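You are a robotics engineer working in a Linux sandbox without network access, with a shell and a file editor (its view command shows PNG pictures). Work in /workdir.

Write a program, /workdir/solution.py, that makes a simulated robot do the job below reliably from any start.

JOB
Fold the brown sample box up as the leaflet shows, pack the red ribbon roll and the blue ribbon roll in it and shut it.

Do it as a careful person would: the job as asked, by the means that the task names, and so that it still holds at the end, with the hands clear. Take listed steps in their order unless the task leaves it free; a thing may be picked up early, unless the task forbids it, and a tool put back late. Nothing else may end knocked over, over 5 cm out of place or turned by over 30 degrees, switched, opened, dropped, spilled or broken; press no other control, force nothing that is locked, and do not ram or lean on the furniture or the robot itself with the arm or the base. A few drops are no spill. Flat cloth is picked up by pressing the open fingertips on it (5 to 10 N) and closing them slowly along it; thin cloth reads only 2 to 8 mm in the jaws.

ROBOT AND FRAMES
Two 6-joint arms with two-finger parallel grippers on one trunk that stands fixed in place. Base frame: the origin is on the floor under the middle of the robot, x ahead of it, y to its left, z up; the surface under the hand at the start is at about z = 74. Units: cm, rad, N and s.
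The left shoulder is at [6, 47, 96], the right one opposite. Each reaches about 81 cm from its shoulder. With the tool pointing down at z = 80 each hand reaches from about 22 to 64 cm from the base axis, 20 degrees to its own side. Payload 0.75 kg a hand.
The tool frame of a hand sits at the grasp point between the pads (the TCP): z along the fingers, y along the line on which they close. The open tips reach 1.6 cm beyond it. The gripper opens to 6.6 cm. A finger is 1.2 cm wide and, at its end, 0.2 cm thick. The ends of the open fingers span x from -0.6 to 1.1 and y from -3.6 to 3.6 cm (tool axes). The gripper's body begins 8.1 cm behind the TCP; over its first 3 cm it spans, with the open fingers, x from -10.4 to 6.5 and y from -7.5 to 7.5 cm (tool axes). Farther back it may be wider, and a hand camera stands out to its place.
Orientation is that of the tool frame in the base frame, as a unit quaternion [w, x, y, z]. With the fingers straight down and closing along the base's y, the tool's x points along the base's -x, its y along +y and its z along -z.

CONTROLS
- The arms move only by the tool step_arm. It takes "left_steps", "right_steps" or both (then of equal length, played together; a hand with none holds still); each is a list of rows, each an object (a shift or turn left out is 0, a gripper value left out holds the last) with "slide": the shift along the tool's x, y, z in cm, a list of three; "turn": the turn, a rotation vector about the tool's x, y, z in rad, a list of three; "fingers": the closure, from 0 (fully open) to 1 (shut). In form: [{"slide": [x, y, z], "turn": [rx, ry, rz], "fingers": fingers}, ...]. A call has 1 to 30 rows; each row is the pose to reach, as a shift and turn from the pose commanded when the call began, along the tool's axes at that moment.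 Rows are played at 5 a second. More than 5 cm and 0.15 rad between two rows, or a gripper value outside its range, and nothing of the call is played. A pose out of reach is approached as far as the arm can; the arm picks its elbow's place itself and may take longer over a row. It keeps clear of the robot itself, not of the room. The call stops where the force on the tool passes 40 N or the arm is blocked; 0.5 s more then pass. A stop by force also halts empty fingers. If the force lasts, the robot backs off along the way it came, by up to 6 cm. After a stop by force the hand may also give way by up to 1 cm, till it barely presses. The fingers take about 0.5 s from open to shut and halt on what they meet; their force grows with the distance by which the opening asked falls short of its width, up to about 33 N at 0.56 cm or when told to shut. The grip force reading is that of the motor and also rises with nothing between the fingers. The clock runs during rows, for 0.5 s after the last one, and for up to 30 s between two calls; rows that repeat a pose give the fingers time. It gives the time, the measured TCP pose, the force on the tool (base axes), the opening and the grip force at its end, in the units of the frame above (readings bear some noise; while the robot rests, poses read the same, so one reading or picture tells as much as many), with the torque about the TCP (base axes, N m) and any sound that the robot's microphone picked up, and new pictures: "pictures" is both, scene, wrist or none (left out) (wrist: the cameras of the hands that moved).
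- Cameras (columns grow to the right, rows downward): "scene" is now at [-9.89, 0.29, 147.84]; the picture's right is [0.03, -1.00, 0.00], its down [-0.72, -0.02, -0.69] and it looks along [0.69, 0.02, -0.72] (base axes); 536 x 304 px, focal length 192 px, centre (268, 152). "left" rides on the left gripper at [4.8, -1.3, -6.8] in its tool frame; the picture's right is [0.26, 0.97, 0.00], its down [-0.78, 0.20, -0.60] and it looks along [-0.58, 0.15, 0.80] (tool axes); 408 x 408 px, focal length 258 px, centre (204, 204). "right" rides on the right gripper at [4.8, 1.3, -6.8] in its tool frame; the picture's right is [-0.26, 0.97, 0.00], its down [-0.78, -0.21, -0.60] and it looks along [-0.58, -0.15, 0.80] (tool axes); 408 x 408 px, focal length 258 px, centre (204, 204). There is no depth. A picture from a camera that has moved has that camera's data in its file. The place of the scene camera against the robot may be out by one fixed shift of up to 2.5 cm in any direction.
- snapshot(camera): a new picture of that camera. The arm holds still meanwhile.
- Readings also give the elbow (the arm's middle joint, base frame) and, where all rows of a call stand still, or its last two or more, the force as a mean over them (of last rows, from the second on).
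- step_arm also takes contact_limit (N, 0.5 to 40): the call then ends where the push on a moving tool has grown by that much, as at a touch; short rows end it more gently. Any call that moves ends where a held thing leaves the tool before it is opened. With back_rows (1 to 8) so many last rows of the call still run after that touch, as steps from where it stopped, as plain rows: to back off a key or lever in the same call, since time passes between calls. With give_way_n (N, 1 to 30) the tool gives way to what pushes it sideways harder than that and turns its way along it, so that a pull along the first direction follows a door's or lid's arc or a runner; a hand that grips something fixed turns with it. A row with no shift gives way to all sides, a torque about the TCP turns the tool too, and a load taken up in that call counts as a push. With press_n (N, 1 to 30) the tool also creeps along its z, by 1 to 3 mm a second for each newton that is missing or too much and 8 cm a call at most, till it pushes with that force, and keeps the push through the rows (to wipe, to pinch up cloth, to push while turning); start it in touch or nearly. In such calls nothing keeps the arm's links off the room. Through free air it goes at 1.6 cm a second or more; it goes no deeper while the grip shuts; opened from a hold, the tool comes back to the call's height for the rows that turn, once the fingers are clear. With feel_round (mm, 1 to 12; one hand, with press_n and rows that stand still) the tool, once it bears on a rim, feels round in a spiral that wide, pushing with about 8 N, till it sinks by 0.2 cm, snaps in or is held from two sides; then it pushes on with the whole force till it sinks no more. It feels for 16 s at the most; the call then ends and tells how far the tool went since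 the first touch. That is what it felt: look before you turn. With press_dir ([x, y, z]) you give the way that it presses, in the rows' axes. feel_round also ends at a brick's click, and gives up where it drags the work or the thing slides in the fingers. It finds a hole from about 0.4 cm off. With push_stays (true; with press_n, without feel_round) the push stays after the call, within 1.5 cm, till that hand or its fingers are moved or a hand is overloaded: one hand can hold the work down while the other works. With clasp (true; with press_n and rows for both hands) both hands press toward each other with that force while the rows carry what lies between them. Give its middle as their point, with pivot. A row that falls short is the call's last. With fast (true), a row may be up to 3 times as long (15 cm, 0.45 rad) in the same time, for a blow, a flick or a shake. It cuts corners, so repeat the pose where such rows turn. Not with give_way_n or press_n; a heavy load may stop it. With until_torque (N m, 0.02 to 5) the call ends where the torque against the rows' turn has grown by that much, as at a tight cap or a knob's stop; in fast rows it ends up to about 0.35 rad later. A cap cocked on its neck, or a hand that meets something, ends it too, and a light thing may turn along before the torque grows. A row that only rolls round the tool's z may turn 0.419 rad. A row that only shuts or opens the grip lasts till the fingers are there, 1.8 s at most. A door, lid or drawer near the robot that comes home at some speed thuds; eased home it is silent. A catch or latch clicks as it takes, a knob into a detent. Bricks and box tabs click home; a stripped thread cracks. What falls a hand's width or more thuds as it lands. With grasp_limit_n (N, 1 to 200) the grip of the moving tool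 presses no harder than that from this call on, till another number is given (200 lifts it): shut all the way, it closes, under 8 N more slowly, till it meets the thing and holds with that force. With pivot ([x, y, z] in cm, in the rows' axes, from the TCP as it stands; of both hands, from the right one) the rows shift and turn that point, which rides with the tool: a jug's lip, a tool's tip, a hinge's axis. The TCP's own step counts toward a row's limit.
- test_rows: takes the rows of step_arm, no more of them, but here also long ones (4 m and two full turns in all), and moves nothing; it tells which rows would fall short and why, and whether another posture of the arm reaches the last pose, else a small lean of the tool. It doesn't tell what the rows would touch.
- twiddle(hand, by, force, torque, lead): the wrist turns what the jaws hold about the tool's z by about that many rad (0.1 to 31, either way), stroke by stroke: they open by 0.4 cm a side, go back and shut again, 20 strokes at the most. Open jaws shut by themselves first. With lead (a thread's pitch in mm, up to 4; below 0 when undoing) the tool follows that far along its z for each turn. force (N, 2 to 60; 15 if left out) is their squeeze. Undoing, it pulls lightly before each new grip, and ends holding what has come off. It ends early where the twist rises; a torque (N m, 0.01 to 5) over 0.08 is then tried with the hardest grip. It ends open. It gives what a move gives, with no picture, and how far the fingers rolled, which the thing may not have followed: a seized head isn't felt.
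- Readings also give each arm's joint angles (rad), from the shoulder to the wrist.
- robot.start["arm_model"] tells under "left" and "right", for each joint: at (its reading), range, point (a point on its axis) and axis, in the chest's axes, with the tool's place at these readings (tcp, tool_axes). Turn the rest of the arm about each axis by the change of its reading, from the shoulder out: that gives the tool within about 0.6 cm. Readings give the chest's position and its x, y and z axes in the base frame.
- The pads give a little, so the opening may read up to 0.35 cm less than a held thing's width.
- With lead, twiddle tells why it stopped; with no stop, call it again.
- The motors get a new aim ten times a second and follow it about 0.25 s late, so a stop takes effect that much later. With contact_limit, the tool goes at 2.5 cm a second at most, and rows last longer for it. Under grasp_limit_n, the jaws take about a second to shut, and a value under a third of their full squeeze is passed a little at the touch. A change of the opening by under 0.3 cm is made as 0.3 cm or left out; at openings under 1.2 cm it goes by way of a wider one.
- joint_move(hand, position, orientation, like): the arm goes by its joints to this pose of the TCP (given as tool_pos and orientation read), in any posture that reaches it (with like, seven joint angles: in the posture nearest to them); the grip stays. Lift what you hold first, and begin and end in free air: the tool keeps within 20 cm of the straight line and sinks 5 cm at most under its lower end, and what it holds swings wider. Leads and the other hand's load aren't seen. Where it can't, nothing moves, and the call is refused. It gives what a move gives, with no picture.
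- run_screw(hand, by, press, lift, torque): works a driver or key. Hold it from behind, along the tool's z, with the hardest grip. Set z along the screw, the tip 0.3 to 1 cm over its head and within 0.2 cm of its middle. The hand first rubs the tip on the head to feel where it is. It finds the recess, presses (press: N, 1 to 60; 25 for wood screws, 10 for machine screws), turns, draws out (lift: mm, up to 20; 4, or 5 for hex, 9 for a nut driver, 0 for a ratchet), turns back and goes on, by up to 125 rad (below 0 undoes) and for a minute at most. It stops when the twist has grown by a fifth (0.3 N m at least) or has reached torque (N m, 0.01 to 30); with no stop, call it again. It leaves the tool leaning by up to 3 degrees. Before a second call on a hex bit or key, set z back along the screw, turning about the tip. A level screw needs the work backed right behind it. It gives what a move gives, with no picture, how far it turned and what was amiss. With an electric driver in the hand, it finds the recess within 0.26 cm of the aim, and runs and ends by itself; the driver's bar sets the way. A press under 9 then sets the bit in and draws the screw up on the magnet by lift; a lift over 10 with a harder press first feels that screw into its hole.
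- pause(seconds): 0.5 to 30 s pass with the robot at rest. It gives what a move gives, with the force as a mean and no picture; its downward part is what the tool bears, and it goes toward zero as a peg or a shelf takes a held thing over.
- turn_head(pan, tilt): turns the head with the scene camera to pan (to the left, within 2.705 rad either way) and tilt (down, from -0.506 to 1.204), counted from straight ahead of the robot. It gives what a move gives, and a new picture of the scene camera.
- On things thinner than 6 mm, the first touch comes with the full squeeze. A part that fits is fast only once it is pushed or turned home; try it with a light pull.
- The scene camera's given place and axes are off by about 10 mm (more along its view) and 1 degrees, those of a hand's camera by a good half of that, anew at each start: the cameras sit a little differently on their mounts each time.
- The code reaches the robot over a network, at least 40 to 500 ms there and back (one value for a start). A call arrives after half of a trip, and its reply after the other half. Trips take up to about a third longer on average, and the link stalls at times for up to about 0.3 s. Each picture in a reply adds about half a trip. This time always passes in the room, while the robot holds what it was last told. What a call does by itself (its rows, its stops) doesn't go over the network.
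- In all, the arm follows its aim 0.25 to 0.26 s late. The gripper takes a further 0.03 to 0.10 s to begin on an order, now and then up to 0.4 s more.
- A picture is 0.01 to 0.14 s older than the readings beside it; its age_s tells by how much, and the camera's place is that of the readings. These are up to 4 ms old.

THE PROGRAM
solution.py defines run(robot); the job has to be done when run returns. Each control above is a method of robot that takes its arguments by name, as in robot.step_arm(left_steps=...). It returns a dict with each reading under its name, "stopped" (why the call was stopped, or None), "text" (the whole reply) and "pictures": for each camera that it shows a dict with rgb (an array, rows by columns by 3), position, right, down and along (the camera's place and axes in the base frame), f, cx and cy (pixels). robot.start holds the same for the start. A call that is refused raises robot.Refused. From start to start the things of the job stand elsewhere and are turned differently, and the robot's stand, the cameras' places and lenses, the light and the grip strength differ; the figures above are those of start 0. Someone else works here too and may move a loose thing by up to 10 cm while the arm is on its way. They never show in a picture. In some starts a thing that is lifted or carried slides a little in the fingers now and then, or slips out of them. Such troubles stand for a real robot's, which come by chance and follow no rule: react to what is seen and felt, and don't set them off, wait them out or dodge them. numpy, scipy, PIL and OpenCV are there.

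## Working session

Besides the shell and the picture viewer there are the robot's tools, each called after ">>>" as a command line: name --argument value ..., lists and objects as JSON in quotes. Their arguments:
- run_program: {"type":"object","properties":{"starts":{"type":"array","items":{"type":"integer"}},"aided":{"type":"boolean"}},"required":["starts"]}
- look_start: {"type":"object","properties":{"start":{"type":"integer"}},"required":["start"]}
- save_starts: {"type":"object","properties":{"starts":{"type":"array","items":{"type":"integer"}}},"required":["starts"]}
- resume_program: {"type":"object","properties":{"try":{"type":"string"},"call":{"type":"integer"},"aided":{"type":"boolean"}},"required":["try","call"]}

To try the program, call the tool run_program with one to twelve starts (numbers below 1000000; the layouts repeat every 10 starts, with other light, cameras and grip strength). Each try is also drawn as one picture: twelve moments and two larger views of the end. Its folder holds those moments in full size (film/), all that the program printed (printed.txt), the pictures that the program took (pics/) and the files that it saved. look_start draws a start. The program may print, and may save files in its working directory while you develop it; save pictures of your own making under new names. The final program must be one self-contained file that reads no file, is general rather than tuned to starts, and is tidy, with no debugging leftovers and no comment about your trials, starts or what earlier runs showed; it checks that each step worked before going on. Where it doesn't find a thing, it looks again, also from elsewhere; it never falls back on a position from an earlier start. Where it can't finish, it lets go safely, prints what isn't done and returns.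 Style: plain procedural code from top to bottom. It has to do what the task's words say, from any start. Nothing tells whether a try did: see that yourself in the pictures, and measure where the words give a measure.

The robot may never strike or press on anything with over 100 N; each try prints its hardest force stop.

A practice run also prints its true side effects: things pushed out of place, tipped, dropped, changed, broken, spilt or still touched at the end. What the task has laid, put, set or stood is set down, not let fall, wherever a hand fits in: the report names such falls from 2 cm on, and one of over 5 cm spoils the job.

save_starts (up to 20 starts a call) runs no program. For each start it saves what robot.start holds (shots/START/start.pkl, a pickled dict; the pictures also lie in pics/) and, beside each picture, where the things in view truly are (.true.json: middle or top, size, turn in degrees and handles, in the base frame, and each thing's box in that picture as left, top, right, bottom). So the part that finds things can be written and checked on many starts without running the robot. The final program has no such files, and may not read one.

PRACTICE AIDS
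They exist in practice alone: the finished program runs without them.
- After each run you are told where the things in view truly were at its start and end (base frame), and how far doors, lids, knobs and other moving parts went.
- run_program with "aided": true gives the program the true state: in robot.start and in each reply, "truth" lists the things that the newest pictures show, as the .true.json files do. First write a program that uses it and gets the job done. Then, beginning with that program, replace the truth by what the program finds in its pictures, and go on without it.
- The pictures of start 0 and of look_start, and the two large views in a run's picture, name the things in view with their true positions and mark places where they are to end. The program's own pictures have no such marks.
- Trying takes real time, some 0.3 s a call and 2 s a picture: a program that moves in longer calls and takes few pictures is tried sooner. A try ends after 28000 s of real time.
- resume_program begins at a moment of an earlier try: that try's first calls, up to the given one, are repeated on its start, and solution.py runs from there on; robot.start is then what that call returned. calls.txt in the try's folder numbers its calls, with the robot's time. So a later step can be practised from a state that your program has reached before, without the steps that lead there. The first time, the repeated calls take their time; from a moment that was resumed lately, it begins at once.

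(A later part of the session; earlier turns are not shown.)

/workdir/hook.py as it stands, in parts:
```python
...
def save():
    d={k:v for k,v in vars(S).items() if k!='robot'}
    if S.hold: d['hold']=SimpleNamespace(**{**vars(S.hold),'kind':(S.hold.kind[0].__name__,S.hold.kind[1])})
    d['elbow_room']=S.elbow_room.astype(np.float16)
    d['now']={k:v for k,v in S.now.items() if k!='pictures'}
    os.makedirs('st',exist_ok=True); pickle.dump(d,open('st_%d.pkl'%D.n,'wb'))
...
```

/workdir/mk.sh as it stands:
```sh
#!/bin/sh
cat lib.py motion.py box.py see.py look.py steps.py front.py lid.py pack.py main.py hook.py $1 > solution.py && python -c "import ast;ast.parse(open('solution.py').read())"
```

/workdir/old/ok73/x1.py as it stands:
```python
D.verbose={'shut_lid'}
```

View /workdir/runs/081_start106/film.png

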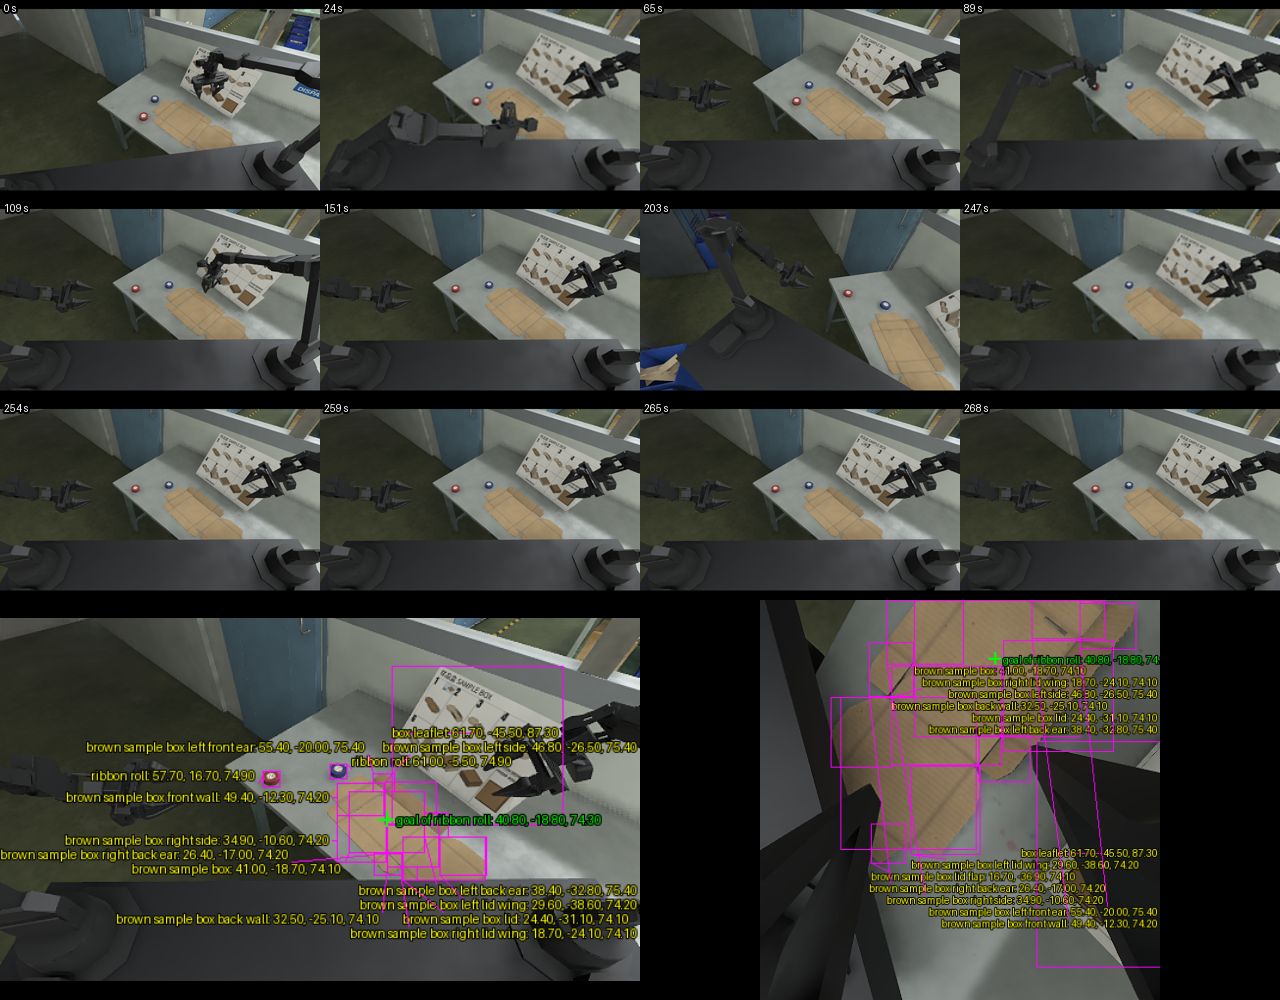

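View /workdir/runs/081_start109/film.png

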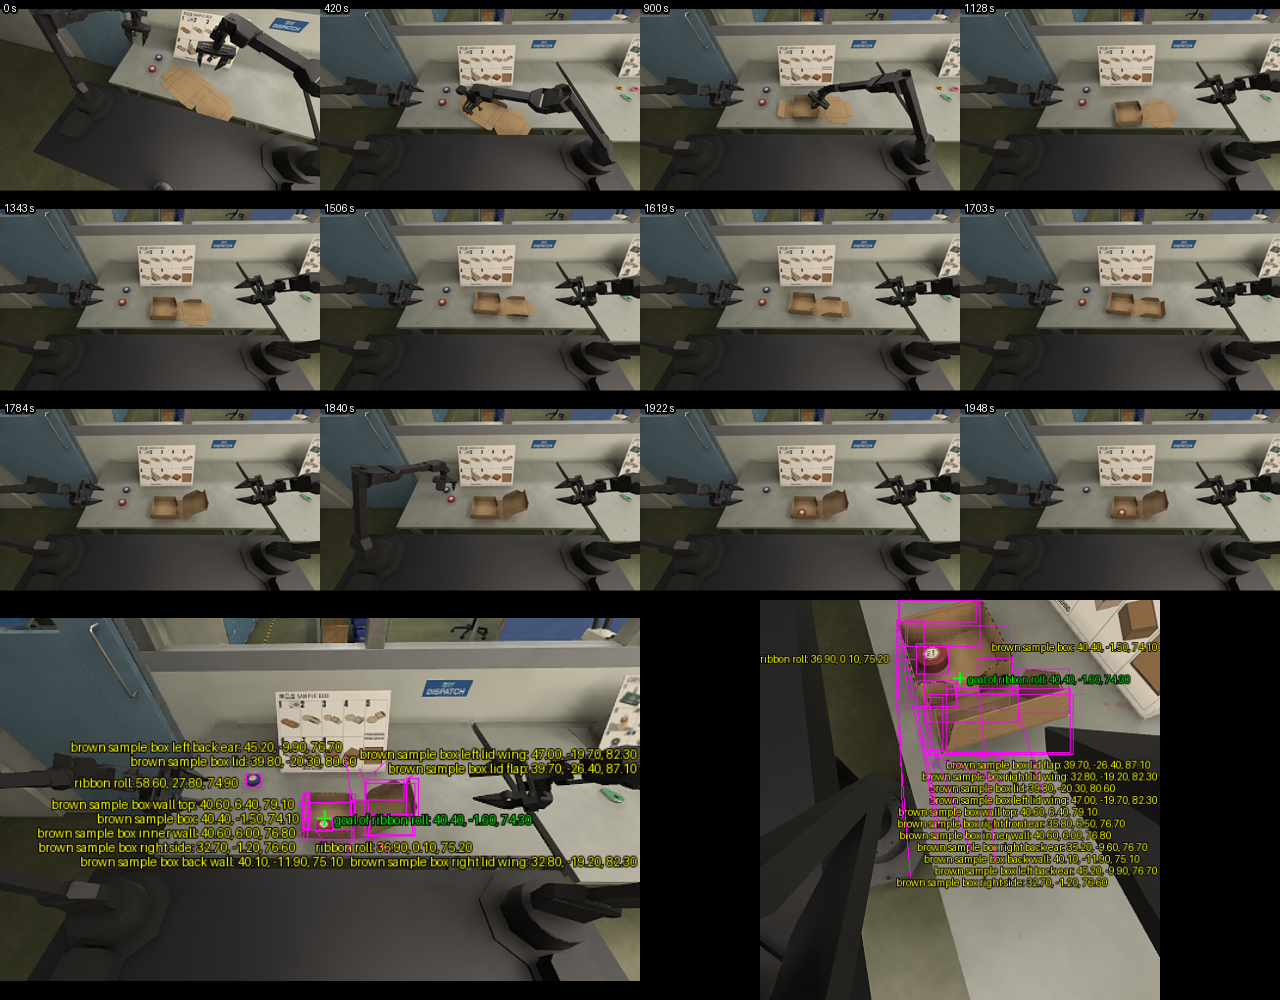

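```bash
cd /workdir && ls runs/081_start106 runs/081_start106/pics | head -120; tail -60 runs/081_start106/calls.txt | cut -c1-200; cat pack.py; cat hook.py
```

```text
runs/081_start106:
calls.txt
film
film.png
pics
printed.txt
solution.py

runs/081_start106/pics:
000_left.json
000_left.png
000_right.json
000_right.png
000_scene.json
000_scene.png
001_scene.json
001_scene.png
006_scene.json
006_scene.png
007_left.json
007_left.png
008_right.json
008_right.png
011_left.json
011_left.png
015_left.json
015_left.png
018_left.json
018_left.png
022_left.json
022_left.png
025_left.json
025_left.png
029_left.json
029_left.png
032_left.json
032_left.png
035_scene.json
035_scene.png
038_right.json
038_right.png
042_right.json
042_right.png
045_right.json
045_right.png
049_right.json
049_right.png
052_right.json
052_right.png
058_right.json
058_right.png
065_right.json
065_right.png
067_scene.json
067_scene.png
069_scene.json
069_scene.png
070_left.json
070_left.png
071_right.json
071_right.png
073_scene.json
073_scene.png
074_left.json
074_left.png
075_right.json
075_right.png
077_scene.json
077_scene.png
079_left.json
079_left.png
102_scene.json
102_scene.png
103_left.json
103_left.png
104_right.json
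104_right.png
106_scene.json
106_scene.png
107_left.json
107_left.png
108_right.json
108_right.png
110_scene.json
110_scene.png
111_left.json
111_left.png
112_right.json
112_right.png
114_scene.json
114_scene.png
115_left.json
115_left.png
116_right.json
116_right.png
118_scene.json
118_scene.png
148_scene.json
148_scene.png
149_left.json
149_left.png
150_right.json
150_right.png
152_scene.json
152_scene.png
184_scene.json
184_scene.png
185_left.json
185_left.png
186_right.json
186_right.png
188_scene.json
188_scene.png
189_left.json
189_left.png
190_right.json
190_right.png
191_scene.json
191_scene.png
192_scene.json
165 201.3 s snapshot
166 201.5 s snapshot
167 201.6 s snapshot
168 203.4 s turn_head
169 204.9 s turn_head
170 206.4 s pause
171 206.5 s snapshot
172 206.6 s snapshot
173 206.8 s snapshot
174 209.2 s joint_move
175 209.3 s snapshot
176 211.2 s step_arm
177 213.3 s step_arm
178 214.7 s step_arm
179 216.1 s step_arm
180 218.1 s step_arm
181 219.5 s step_arm
182 220.8 s step_arm
183 222.7 s step_arm
184 225.0 s step_arm
185 226.8 s step_arm
186 228.7 s step_arm
187 231.5 s step_arm
188 233.1 s step_arm
189 236.9 s step_arm
190 238.5 s step_arm
191 239.9 s step_arm
192 241.3 s step_arm
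193 242.6 s step_arm
194 244.4 s step_arm
195 245.2 s joint_move
196 247.0 s joint_move
197 248.1 s pause
198 248.2 s snapshot
199 248.3 s snapshot
200 248.4 s snapshot
201 250.1 s pause
202 250.2 s snapshot
203 250.4 s snapshot
204 250.5 s snapshot
205 252.3 s turn_head
206 253.8 s turn_head
207 255.3 s pause
208 255.3 s snapshot
209 255.5 s snapshot
210 255.6 s snapshot
211 257.4 s turn_head
212 258.9 s turn_head
213 260.3 s pause
214 260.4 s snapshot
215 260.5 s snapshot
216 260.7 s snapshot
217 262.2 s turn_head
218 263.6 s turn_head
219 264.9 s pause
220 265.0 s snapshot
221 265.1 s snapshot
222 265.2 s snapshot
223 266.8 s turn_head
224 268.1 s turn_head


# ---------------------------------------------------------------- the rolls

BERTHS = (-3.3, -1), (3.3, -1)


def packed(colour):
    return colour in S.rolls and (np.abs(in_box(S.rolls[colour])) < 6).all()


def vantage(tip, R):
    """A place over that grip from which the hand's camera shows the whole roll."""
    return tip + 9 * UP + R[:, 0] * max(-9 * R[2, 0] - 1.3, 0)


def plan_grip(h, colour, point, lean, obstacles, picking=False):
    """The best way for the open fingers to stand round that roll there, at this lean."""
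    others = np.array([(*p, TABLE + 1, 2.9) for c, p in S.rolls.items() if c != colour] + [(0, 0, 0, 0)])
    choices = []
    for heading in range(0, 360, 15):
        across = about(UP, heading) @ way(0, 1)
        R = about(across, lean) @ frame(-UP, across)
        tip = point + .49 * abs(np.sin(np.radians(lean))) * UP + .4 * R[:, 2] / -R[2, 2] * (1, 1, 0) * (abs(lean) < 40)
        margin = comfort(h, [(tip, R), (tip + 8 * UP, R)] + [(vantage(tip, R), R)] * picking, FULL_GAP, obstacles)
        if margin > 0:
            balls = arm_balls(h, solve(h, tip, R), FULL_GAP)
            margin = min(margin, ball_gap(balls, others) + .6, ball_gap(balls, obstacles[obstacles[:, 3] < 1]) + .6)
        choices.append(option(margin, abs(lean) / 40, h=h, lean=lean, pose=(tip, R)))
    return best_of(choices)


def plan_picks(colour):
    roll, obstacles = vec(*S.rolls[colour], TABLE + .55), work_balls()
    return [plan_grip(h, colour, roll, lean, obstacles, True)
            for h in HANDS for lean in (0, -12, 12, -24, 24, -35, 35, -43, 43, -50, 50)]


def plan_move(colour, picks, targets):
    """One hand that reaches both the roll and a target at the same lean."""
    obstacles, choices = work_balls(), []
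    for pick in picks:
        for target in targets if pick.margin > 0 else ():
            put = plan_grip(pick.h, colour, target + .7 * UP, pick.lean, obstacles)
            choices.append(option(min(pick.margin, put.margin), abs(pick.lean) / 40, h=pick.h, pick=pick.pose, put=put.pose))
    return best_of(choices)


def move_roll(colour, plan):
    h, (tip, R) = plan.h, plan.pick
    arrive(h, tip + 9 * UP, R)
    follow(h, [(vantage(tip, R), R)], 1.5, gaps=FULL_GAP, hold=2)
    found = find_roll(picture(h), colour)
    if not found or np.linalg.norm(found[0] - S.rolls[colour]) > 2:
        raise Upset
    tip = tip + vec(*(found[0] - S.rolls[colour]), 0)
    follow(h, [(tip + 2.5 * UP, R)], 1.5)
    strive(h, tip + 2.5 * UP, R, FULL_GAP, 2, 1)
    strive(h, tip, R, FULL_GAP, 1, 1)
    nudge(h, gaps=0, hold=4, grasp_limit_n=25)
    if gap(h) < ROLL_WIDTH - .9:
        raise Upset
    S.laden = h
    first, last = (tip + 7.5 * UP, R), (plan.put[0] + 7 * UP, plan.put[1])
    postures = np.linspace(solve(h, *first), solve(h, *last), 7)
    path = [(point, chain(h, q)[1]) for point, q in zip(np.linspace(first[0], last[0], 7), postures)]
    for pose in path + [(plan.put[0] + 1.5 * UP, plan.put[1])]:
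        follow(h, [pose], 1.5)
        if gap(h) < ROLL_WIDTH - 1.2:
            S.laden = None
            raise Upset
    strive(h, *plan.put, 0, 2, 1)
    nudge(h, gaps=FULL_GAP, hold=2)
    S.laden = None
    follow(h, [(plan.put[0] + 9 * UP, plan.put[1])], 1.5)


def distance_to_work(centre, goal):
    return min(np.linalg.norm(footprint(place)[:, :2] - centre, axis=1).min() for place in places_between(S.place, goal))


def remoteness(centre):
    return min(np.linalg.norm(centre - S.arm[h].shoulder[:2]) for h in HANDS)


def set_aside(colour, goal, within=80):
    """Move a roll to a handy spot that the box doesn't pass on its way to the goal. False if there is none."""
    picks, spots = plan_picks(colour), [vec(x, y) for x in range(26, 64, 2) for y in range(-40, 41, 2)]
    for centre in sorted(spots, key=lambda p: np.linalg.norm(p - S.rolls[colour]) + 2 * max(remoteness(p) - 58, 0)):
        if (mapped(S.footing, centre) > 5 and mapped(S.elbow_room[..., 0], centre) > 7 and remoteness(centre) < within
                and all(np.linalg.norm(centre - S.rolls[other]) > 8.5 for other in S.rolls if other != colour)
                and distance_to_work(centre, goal) > 8.5):
            plan = plan_move(colour, picks, [vec(*centre, TABLE)])
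            if plan.margin > .1:
                move_roll(colour, plan)
                return True
    return False


def plan_pack(colour):
    taken = [in_box(S.rolls[other]) for other in COLOURS if packed(other)]
    berths = [at(*berth, CARD) for berth in BERTHS if all(np.linalg.norm(berth - place) > 4 for place in taken)]
    return plan_move(colour, plan_picks(colour), berths)


def pack(colour):
    """Straight into the box if that can be done; else the roll is first fetched nearer, or the box is moved."""
    seek_roll(colour)
    plan = plan_pack(colour)
    if plan.margin > .3:
        move_roll(colour, plan)
    elif not set_aside(colour, S.place, remoteness(S.rolls[colour]) - 4):
        move_roll(colour, arrange(plan_pack, colour))


# ================================================================ dev hook
import pickle, time, traceback, os
np.set_printoptions(precision=2, suppress=True, linewidth=170)
LOG=[]; D=SimpleNamespace(n=0,verbose=set(),file=None,depth=[],T={},t0=time.time())
SHORT={'left side':'LS','right side':'RS','left front ear':'LFE','right front ear':'RFE','left back ear':'LBE','right back ear':'RBE','front wall':'FW','wall top':'WT','inner wall':'IW','back wall':'BW','lid':'LID','left lid wing':'LW','right lid wing':'RW','lid flap':'FL'}
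def log(*a):
    if D.file is None: D.file=open('dev.txt','w')
    print(D.n,*a,file=D.file,flush=True)
_call=call
def call(name,**k):
    D.n+=1
    try: r=_call(name,**k)
    except S.robot.Refused as e:
        log('REFUSED',name,str(e)[:100]); raise
    LOG.append((D.n,name,k,r))
    if r.get('stopped') and 'left the tool' not in r['stopped']: log('STOP',D.depth[-1:],name,r['stopped'][:110])
    for key in r:
        if 'out of reach' in key: log('REACH',key)
    if r.get('heard'): log('HEARD',r['heard'])
    for t in r.get('truth',[]):
        n=t['name'].replace('brown sample box','').strip()
        D.T[n if 'roll' not in n else n+str(np.round(t['centre'][:2]))]=t
    return r
def inbox(p): return rz(S.place[2]).T@(p-at(0,0))
def brief(h,tag='',*cams):
    D.T={}
    for c in cams or ['scene']: call('snapshot',camera=c)
    T=D.T; p,R=tips(h); b=T.get('',{})
    log(' ',tag,h[0],inbox(p).round(1),'g%.1f'%gap(h),(rz(S.place[2]).T@vec(*S.now[h+'_force'])).round(0),'box',inbox(vec(*b['centre']))[:2].round(1) if b else '',b.get('tilt'),*['%s=%.0f'%(SHORT[n],T[n]['now']) for n in SHORT if n in T and n in S.expected])
def save():
    d={k:v for k,v in vars(S).items() if k!='robot'}
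    if S.hold: d['hold']=SimpleNamespace(**{**vars(S.hold),'kind':(S.hold.kind[0].__name__,S.hold.kind[1])})
    d['elbow_room']=S.elbow_room.astype(np.float16)
    d['now']={k:v for k,v in S.now.items() if k!='pictures'}
    os.makedirs('st',exist_ok=True); pickle.dump(d,open('st_%d.pkl'%D.n,'wb'))
def lift_chart(covered):
    x,y=np.mgrid[:CHART[0],:CHART[1]]; spots=np.dstack([x,y-70,0*x+74.]).reshape(-1,3); sight=spots-(-10,0,148); sight/=np.hypot(sight[:,:1],sight[:,1:2])
    covered=covered.astype(np.uint8); depth=sum(mapped(covered,spots-k*sight) for k in range(10)).reshape(CHART)
    return distance_transform_edt(np.arange(HEADROOM)>=3*(covered*depth)[...,None])
def restore(d,n):
    vars(S).update(pickle.load(open('/workdir/runs/%s/st_%d.pkl'%(d,n),'rb'))); D.n=n
    if S.elbow_room.ndim==2: S.elbow_room=lift_chart(S.elbow_room==0)
    S.elbow_room=S.elbow_room.astype(float)
    if S.hold: S.hold.kind=(globals()[S.hold.kind[0]],S.hold.kind[1])
_look=look
def look():
    old=dict(S.angles); D.T={}; t=time.process_time(); _look(); T=D.T; b=T.get('',{})
    e=np.r_[S.place[:2]-b['centre'][:2],(np.degrees(S.place[2])-b['yaw']+180)%360-180] if b else np.zeros(3)
    log('look t%.0f'%S.now['t'],'(%.1f %.1f %.0f)'%(*S.place[:2],np.degrees(S.place[2])),'e(%.1f %.1f %.0f)'%tuple(e),
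        *['%s=%.0f'%(SHORT[n],S.angles[n])+('/%.0f'%T[n]['now'] if n in T else '') for n in SHORT if abs(S.angles[n]-old[n])>3 or n in T and abs(T[n]['now']-S.angles[n])>4],
        'cpu%.0f'%(time.process_time()-t))
    save()
def wrap(name,show=True):
    f=globals()[name]
    def g(*a,**k):
        if show: log(name,*[x for x in a if isinstance(x,(str,int,float,np.ndarray))])
        D.depth.append(name)
        try: return f(*a,**k)
        except Upset:
            if show: log('UPSET in',name,[x.name+':%d'%x.lineno for x in traceback.extract_tb(__import__('sys').exc_info()[2])][-3:])
            raise
        finally: D.depth.pop()
    g.__name__=name; globals()[name]=g
for _n in 'stroke bend erect carry drag fold_ear raise_front roll_over lift_lid tuck_lid press_lid move_roll withdraw'.split(): wrap(_n)
_refine=refine
def refine(*a,**k):
    r=_refine(*a,**k)
    if len(a)>4: log('calibrated miss %.2f'%r[1],*[np.degrees(S.errors[CAMERAS[h]][6:]).round(1) for h in HANDS])
    return r
_moved=box_moved
def box_moved():
    r=_moved()
    if r: log('BOX MOVED')
    return r
_trace=trace
def trace(plan,path,press,hold=0,**k):
    _trace(plan,path,press,hold,**k)
    if hold: brief(plan.h,'bent: want %s got %.0f'%(np.round(path[-1],1),rolled(plan,tips(plan.h))))
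_feasible=feasible
def feasible(plan):
    if plan.score<.6: log('  score %.1f margin %.1f'%(plan.score,plan.margin),getattr(plan,'h',''))
    return _feasible(plan)
_arrange=arrange
def arrange(p,*a):
    t=time.process_time(); r=_arrange(p,*a); t=time.process_time()-t
    if t>8: log('  arrange',p.__name__,'%.1f cpu%.0f'%(r.score,t))
    return r
_strive=strive
def strive(h,*a,**k):
    r=_strive(h,*a,**k)
    if D.verbose&set(D.depth): brief(h,'%s short %.1f'%(inbox(a[0]).round(1),r))
    return r
def resume(d,n,*steps):
    r=S.robot; restore(d,n); S.robot=r
    try:
        for step in steps: step()
    except GiveUp as e: log('GIVE UP',e); withdraw()
_run=run
def run(robot):
    try:
        if 'test' in globals():
            robot.start.setdefault('chest position',[0,0,96]); S.robot=robot; test()
        else: _run(robot)
    except Exception:
        log(traceback.format_exc()); raise
    finally:
        log('end real %.0f'%(time.time()-D.t0)); pickle.dump(LOG,open('log.pkl','wb'))
```

```bash
cd /workdir && cat runs/081_start106/calls.txt | awk '{printf "%s:%s ", $1,$4}' | sed 's/step_arm/S/g;s/snapshot/P/g;s/joint_move/J/g' ; echo; ls runs/081_start106/pics | grep png | tail -42 | tr '\n' ' '; cat runs/081_start106/pics/$(ls runs/081_start106/pics | grep left.json | tail -1); cat mont.py | head -30; python - <<'E'
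from PIL import Image
import glob
f=sorted(glob.glob('/workdir/runs/081_start106/pics/*.png'))
last=[[x for x in f if c in x][-2] for c in ('scene','left','right')]
print(last)
im=Image.new('RGB',(536+816,408))
x=0
for p in last:
    i=Image.open(p); im.paste(i,(x,0)); x+=i.width
im.save('/workdir/v/a106.png')
E
```

```text
1:turn_head 2:J 3:J 4:pause 5:P 6:P 7:P 8:J 9:pause 10:P 11:J 12:pause 13:P 14:J 15:pause 16:P 17:J 18:pause 19:P 20:J 21:pause 22:P 23:J 24:pause 25:P 26:J 27:pause 28:P 29:J 30:P 31:J 32:pause 33:P 34:J 35:pause 36:P 37:J 38:pause 39:P 40:J 41:pause 42:P 43:J 44:pause 45:P 46:J 47:J 48:J 49:pause 50:P 51:J 52:J 53:J 54:pause 55:P 56:J 57:P 58:pause 59:P 60:P 61:P 62:pause 63:P 64:P 65:P 66:J 67:P 68:S 69:P 70:S 71:S 72:S 73:S 74:S 75:S 76:S 77:S 78:S 79:S 80:S 81:S 82:S 83:S 84:S 85:S 86:J 87:pause 88:P 89:P 90:P 91:pause 92:P 93:P 94:P 95:pause 96:P 97:P 98:P 99:pause 100:P 101:P 102:P 103:J 104:P 105:S 106:S 107:S 108:S 109:S 110:S 111:S 112:S 113:S 114:S 115:S 116:S 117:S 118:S 119:S 120:S 121:S 122:S 123:S 124:S 125:S 126:J 127:J 128:pause 129:P 130:P 131:P 132:J 133:P 134:S 135:S 136:S 137:S 138:S 139:S 140:S 141:S 142:S 143:S 144:S 145:S 146:S 147:S 148:S 149:S 150:S 151:S 152:S 153:S 154:S 155:S 156:S 157:S 158:J 159:J 160:pause 161:P 162:P 163:P 164:pause 165:P 166:P 167:P 168:turn_head 169:turn_head 170:pause 171:P 172:P 173:P 174:J 175:P 176:S 177:S 178:S 179:S 180:S 181:S 182:S 183:S 184:S 185:S 186:S 187:S 188:S 189:S 190:S 191:S 192:S 193:S 194:S 195:J 196:J 197:pause 198:P 199:P 200:P 201:pause 202:P 203:P 204:P 205:turn_head 206:turn_head 207:pause 208:P 209:P 210:P 211:turn_head 212:turn_head 213:pause 214:P 215:P 216:P 217:turn_head 218:turn_head 219:pause 220:P 221:P 222:P 223:turn_head 224:turn_head 
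115_left.png 116_right.png 118_scene.png 148_scene.png 149_left.png 150_right.png 152_scene.png 184_scene.png 185_left.png 186_right.png 188_scene.png 189_left.png 190_right.png 191_scene.png 192_scene.png 194_scene.png 195_left.png 196_right.png 198_scene.png 224_scene.png 225_left.png 226_right.png 228_scene.png 229_left.png 230_right.png 231_scene.png 232_scene.png 234_scene.png 235_left.png 236_right.png 237_scene.png 238_scene.png 240_scene.png 241_left.png 242_right.png 243_scene.png 244_scene.png 246_scene.png 247_left.png 248_right.png 249_scene.png 250_scene.png {"position": [32.55, 37.62, 103.3], "right": [-0.9504, -0.2363, 0.2024], "down": [-0.311, 0.7331, -0.6047], "along": [-0.0055, -0.6377, -0.7703], "f": 258.5, "cx": 204.0, "cy": 204.0, "age_s": 0.051}import sys, cv2, numpy as np
def mont(files,out,cols=2,scale=1.0,crop=None):
    ims=[]
    for f in files:
        im=cv2.imread(f) if isinstance(f,str) else f
        if crop: im=im[crop[1]:crop[3],crop[0]:crop[2]]
        im=cv2.resize(im,None,fx=scale,fy=scale,interpolation=cv2.INTER_CUBIC if scale>1 else cv2.INTER_AREA)
        if isinstance(f,str): cv2.putText(im,'/'.join(f.split('/')[-3:]).replace('pics/','')[-34:],(3,12),0,0.4,(0,255,255),1)
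        ims.append(im)
    h=max(i.shape[0] for i in ims); w=max(i.shape[1] for i in ims)
    rows=(len(ims)+cols-1)//cols
    M=np.zeros((rows*h,cols*w,3),np.uint8)
    for k,i in enumerate(ims):
        M[k//cols*h:k//cols*h+i.shape[0],k%cols*w:k%cols*w+i.shape[1]]=i
    cv2.imwrite(out,M)
if __name__=='__main__':
    mont(sys.argv[4:],sys.argv[1],int(sys.argv[2]),float(sys.argv[3]))
['/workdir/runs/081_start106/pics/249_scene.png', '/workdir/runs/081_start106/pics/241_left.png', '/workdir/runs/081_start106/pics/242_right.png']
```

View /workdir/v/a106.png

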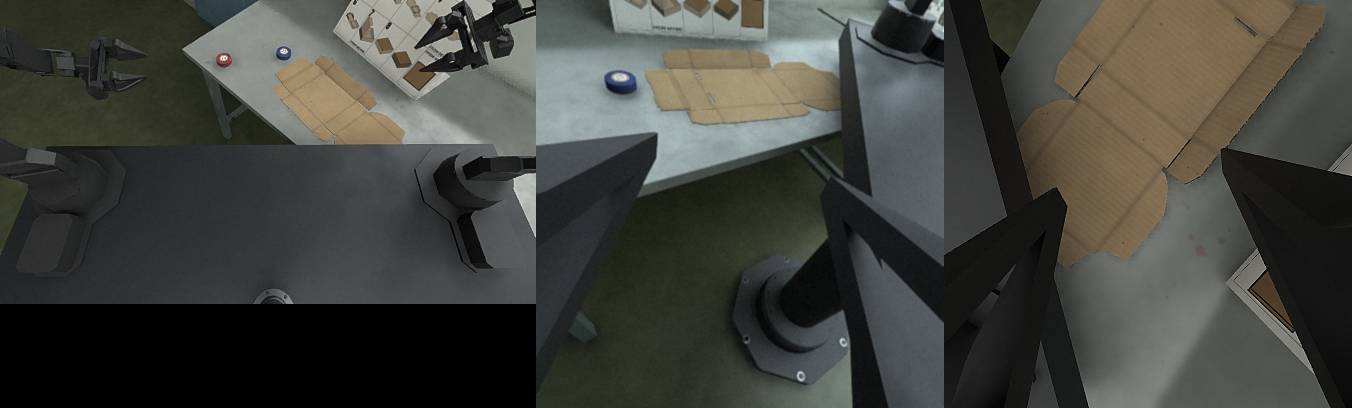

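```bash
cd /workdir && ./mk.sh x1.py && cat x1.py && cat lg.py | head -60
```

```text
D.verbose=set()
import sys,glob
from off import *
def folder(tag):
    a,*b=tag.split('_'); return [d for d in sorted(glob.glob('runs/%03d_*'%int(a))) if not b or d.endswith('start'+b[0])][0].split('/')[-1]
def load(d): return pickle.load(open('runs/%s/log.pkl'%d,'rb'))
def last_state(d,a):
    ns=sorted(int(f.split('_')[-1][:-4]) for f in glob.glob('runs/%s/st_*.pkl'%d)); n=max([n for n in ns if n<=a] or ns[:1]); restore(d,n); return n
if __name__=='__main__':
    d=folder(sys.argv[1]); a,b=int(sys.argv[2]),int(sys.argv[3]); last_state(d,a)
    for i,name,k,r in load(d):
        if a<i<=b and 't' in r and name in('step_arm','joint_move'):
            h=k.get('hand') or ('left' if 'left_steps' in k else 'right')
            S.now=r; p,R=tips(h); B=rz(S.place[2]); g=gap(h)
            print(i,h[0],len(k.get(h+'_steps',[])),'p%s'%round(k.get('press_n',0)),*([inbox(p).round(1)] if g<.3 else [inbox(p+R[:,1]*g/2).round(1),inbox(p-R[:,1]*g/2).round(1)]),'z',np.degrees(np.arcsin((B.T@R[:,2])[:2])).round(0),'g%.1f'%g,'F',(B.T@vec(*r[h+'_force'])).round(0),*(['M',(B.T@vec(*r[h+'_moment']))[:2].round(2)] if len(sys.argv)>4 else []),'STOP' if r.get('stopped') else '')
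```

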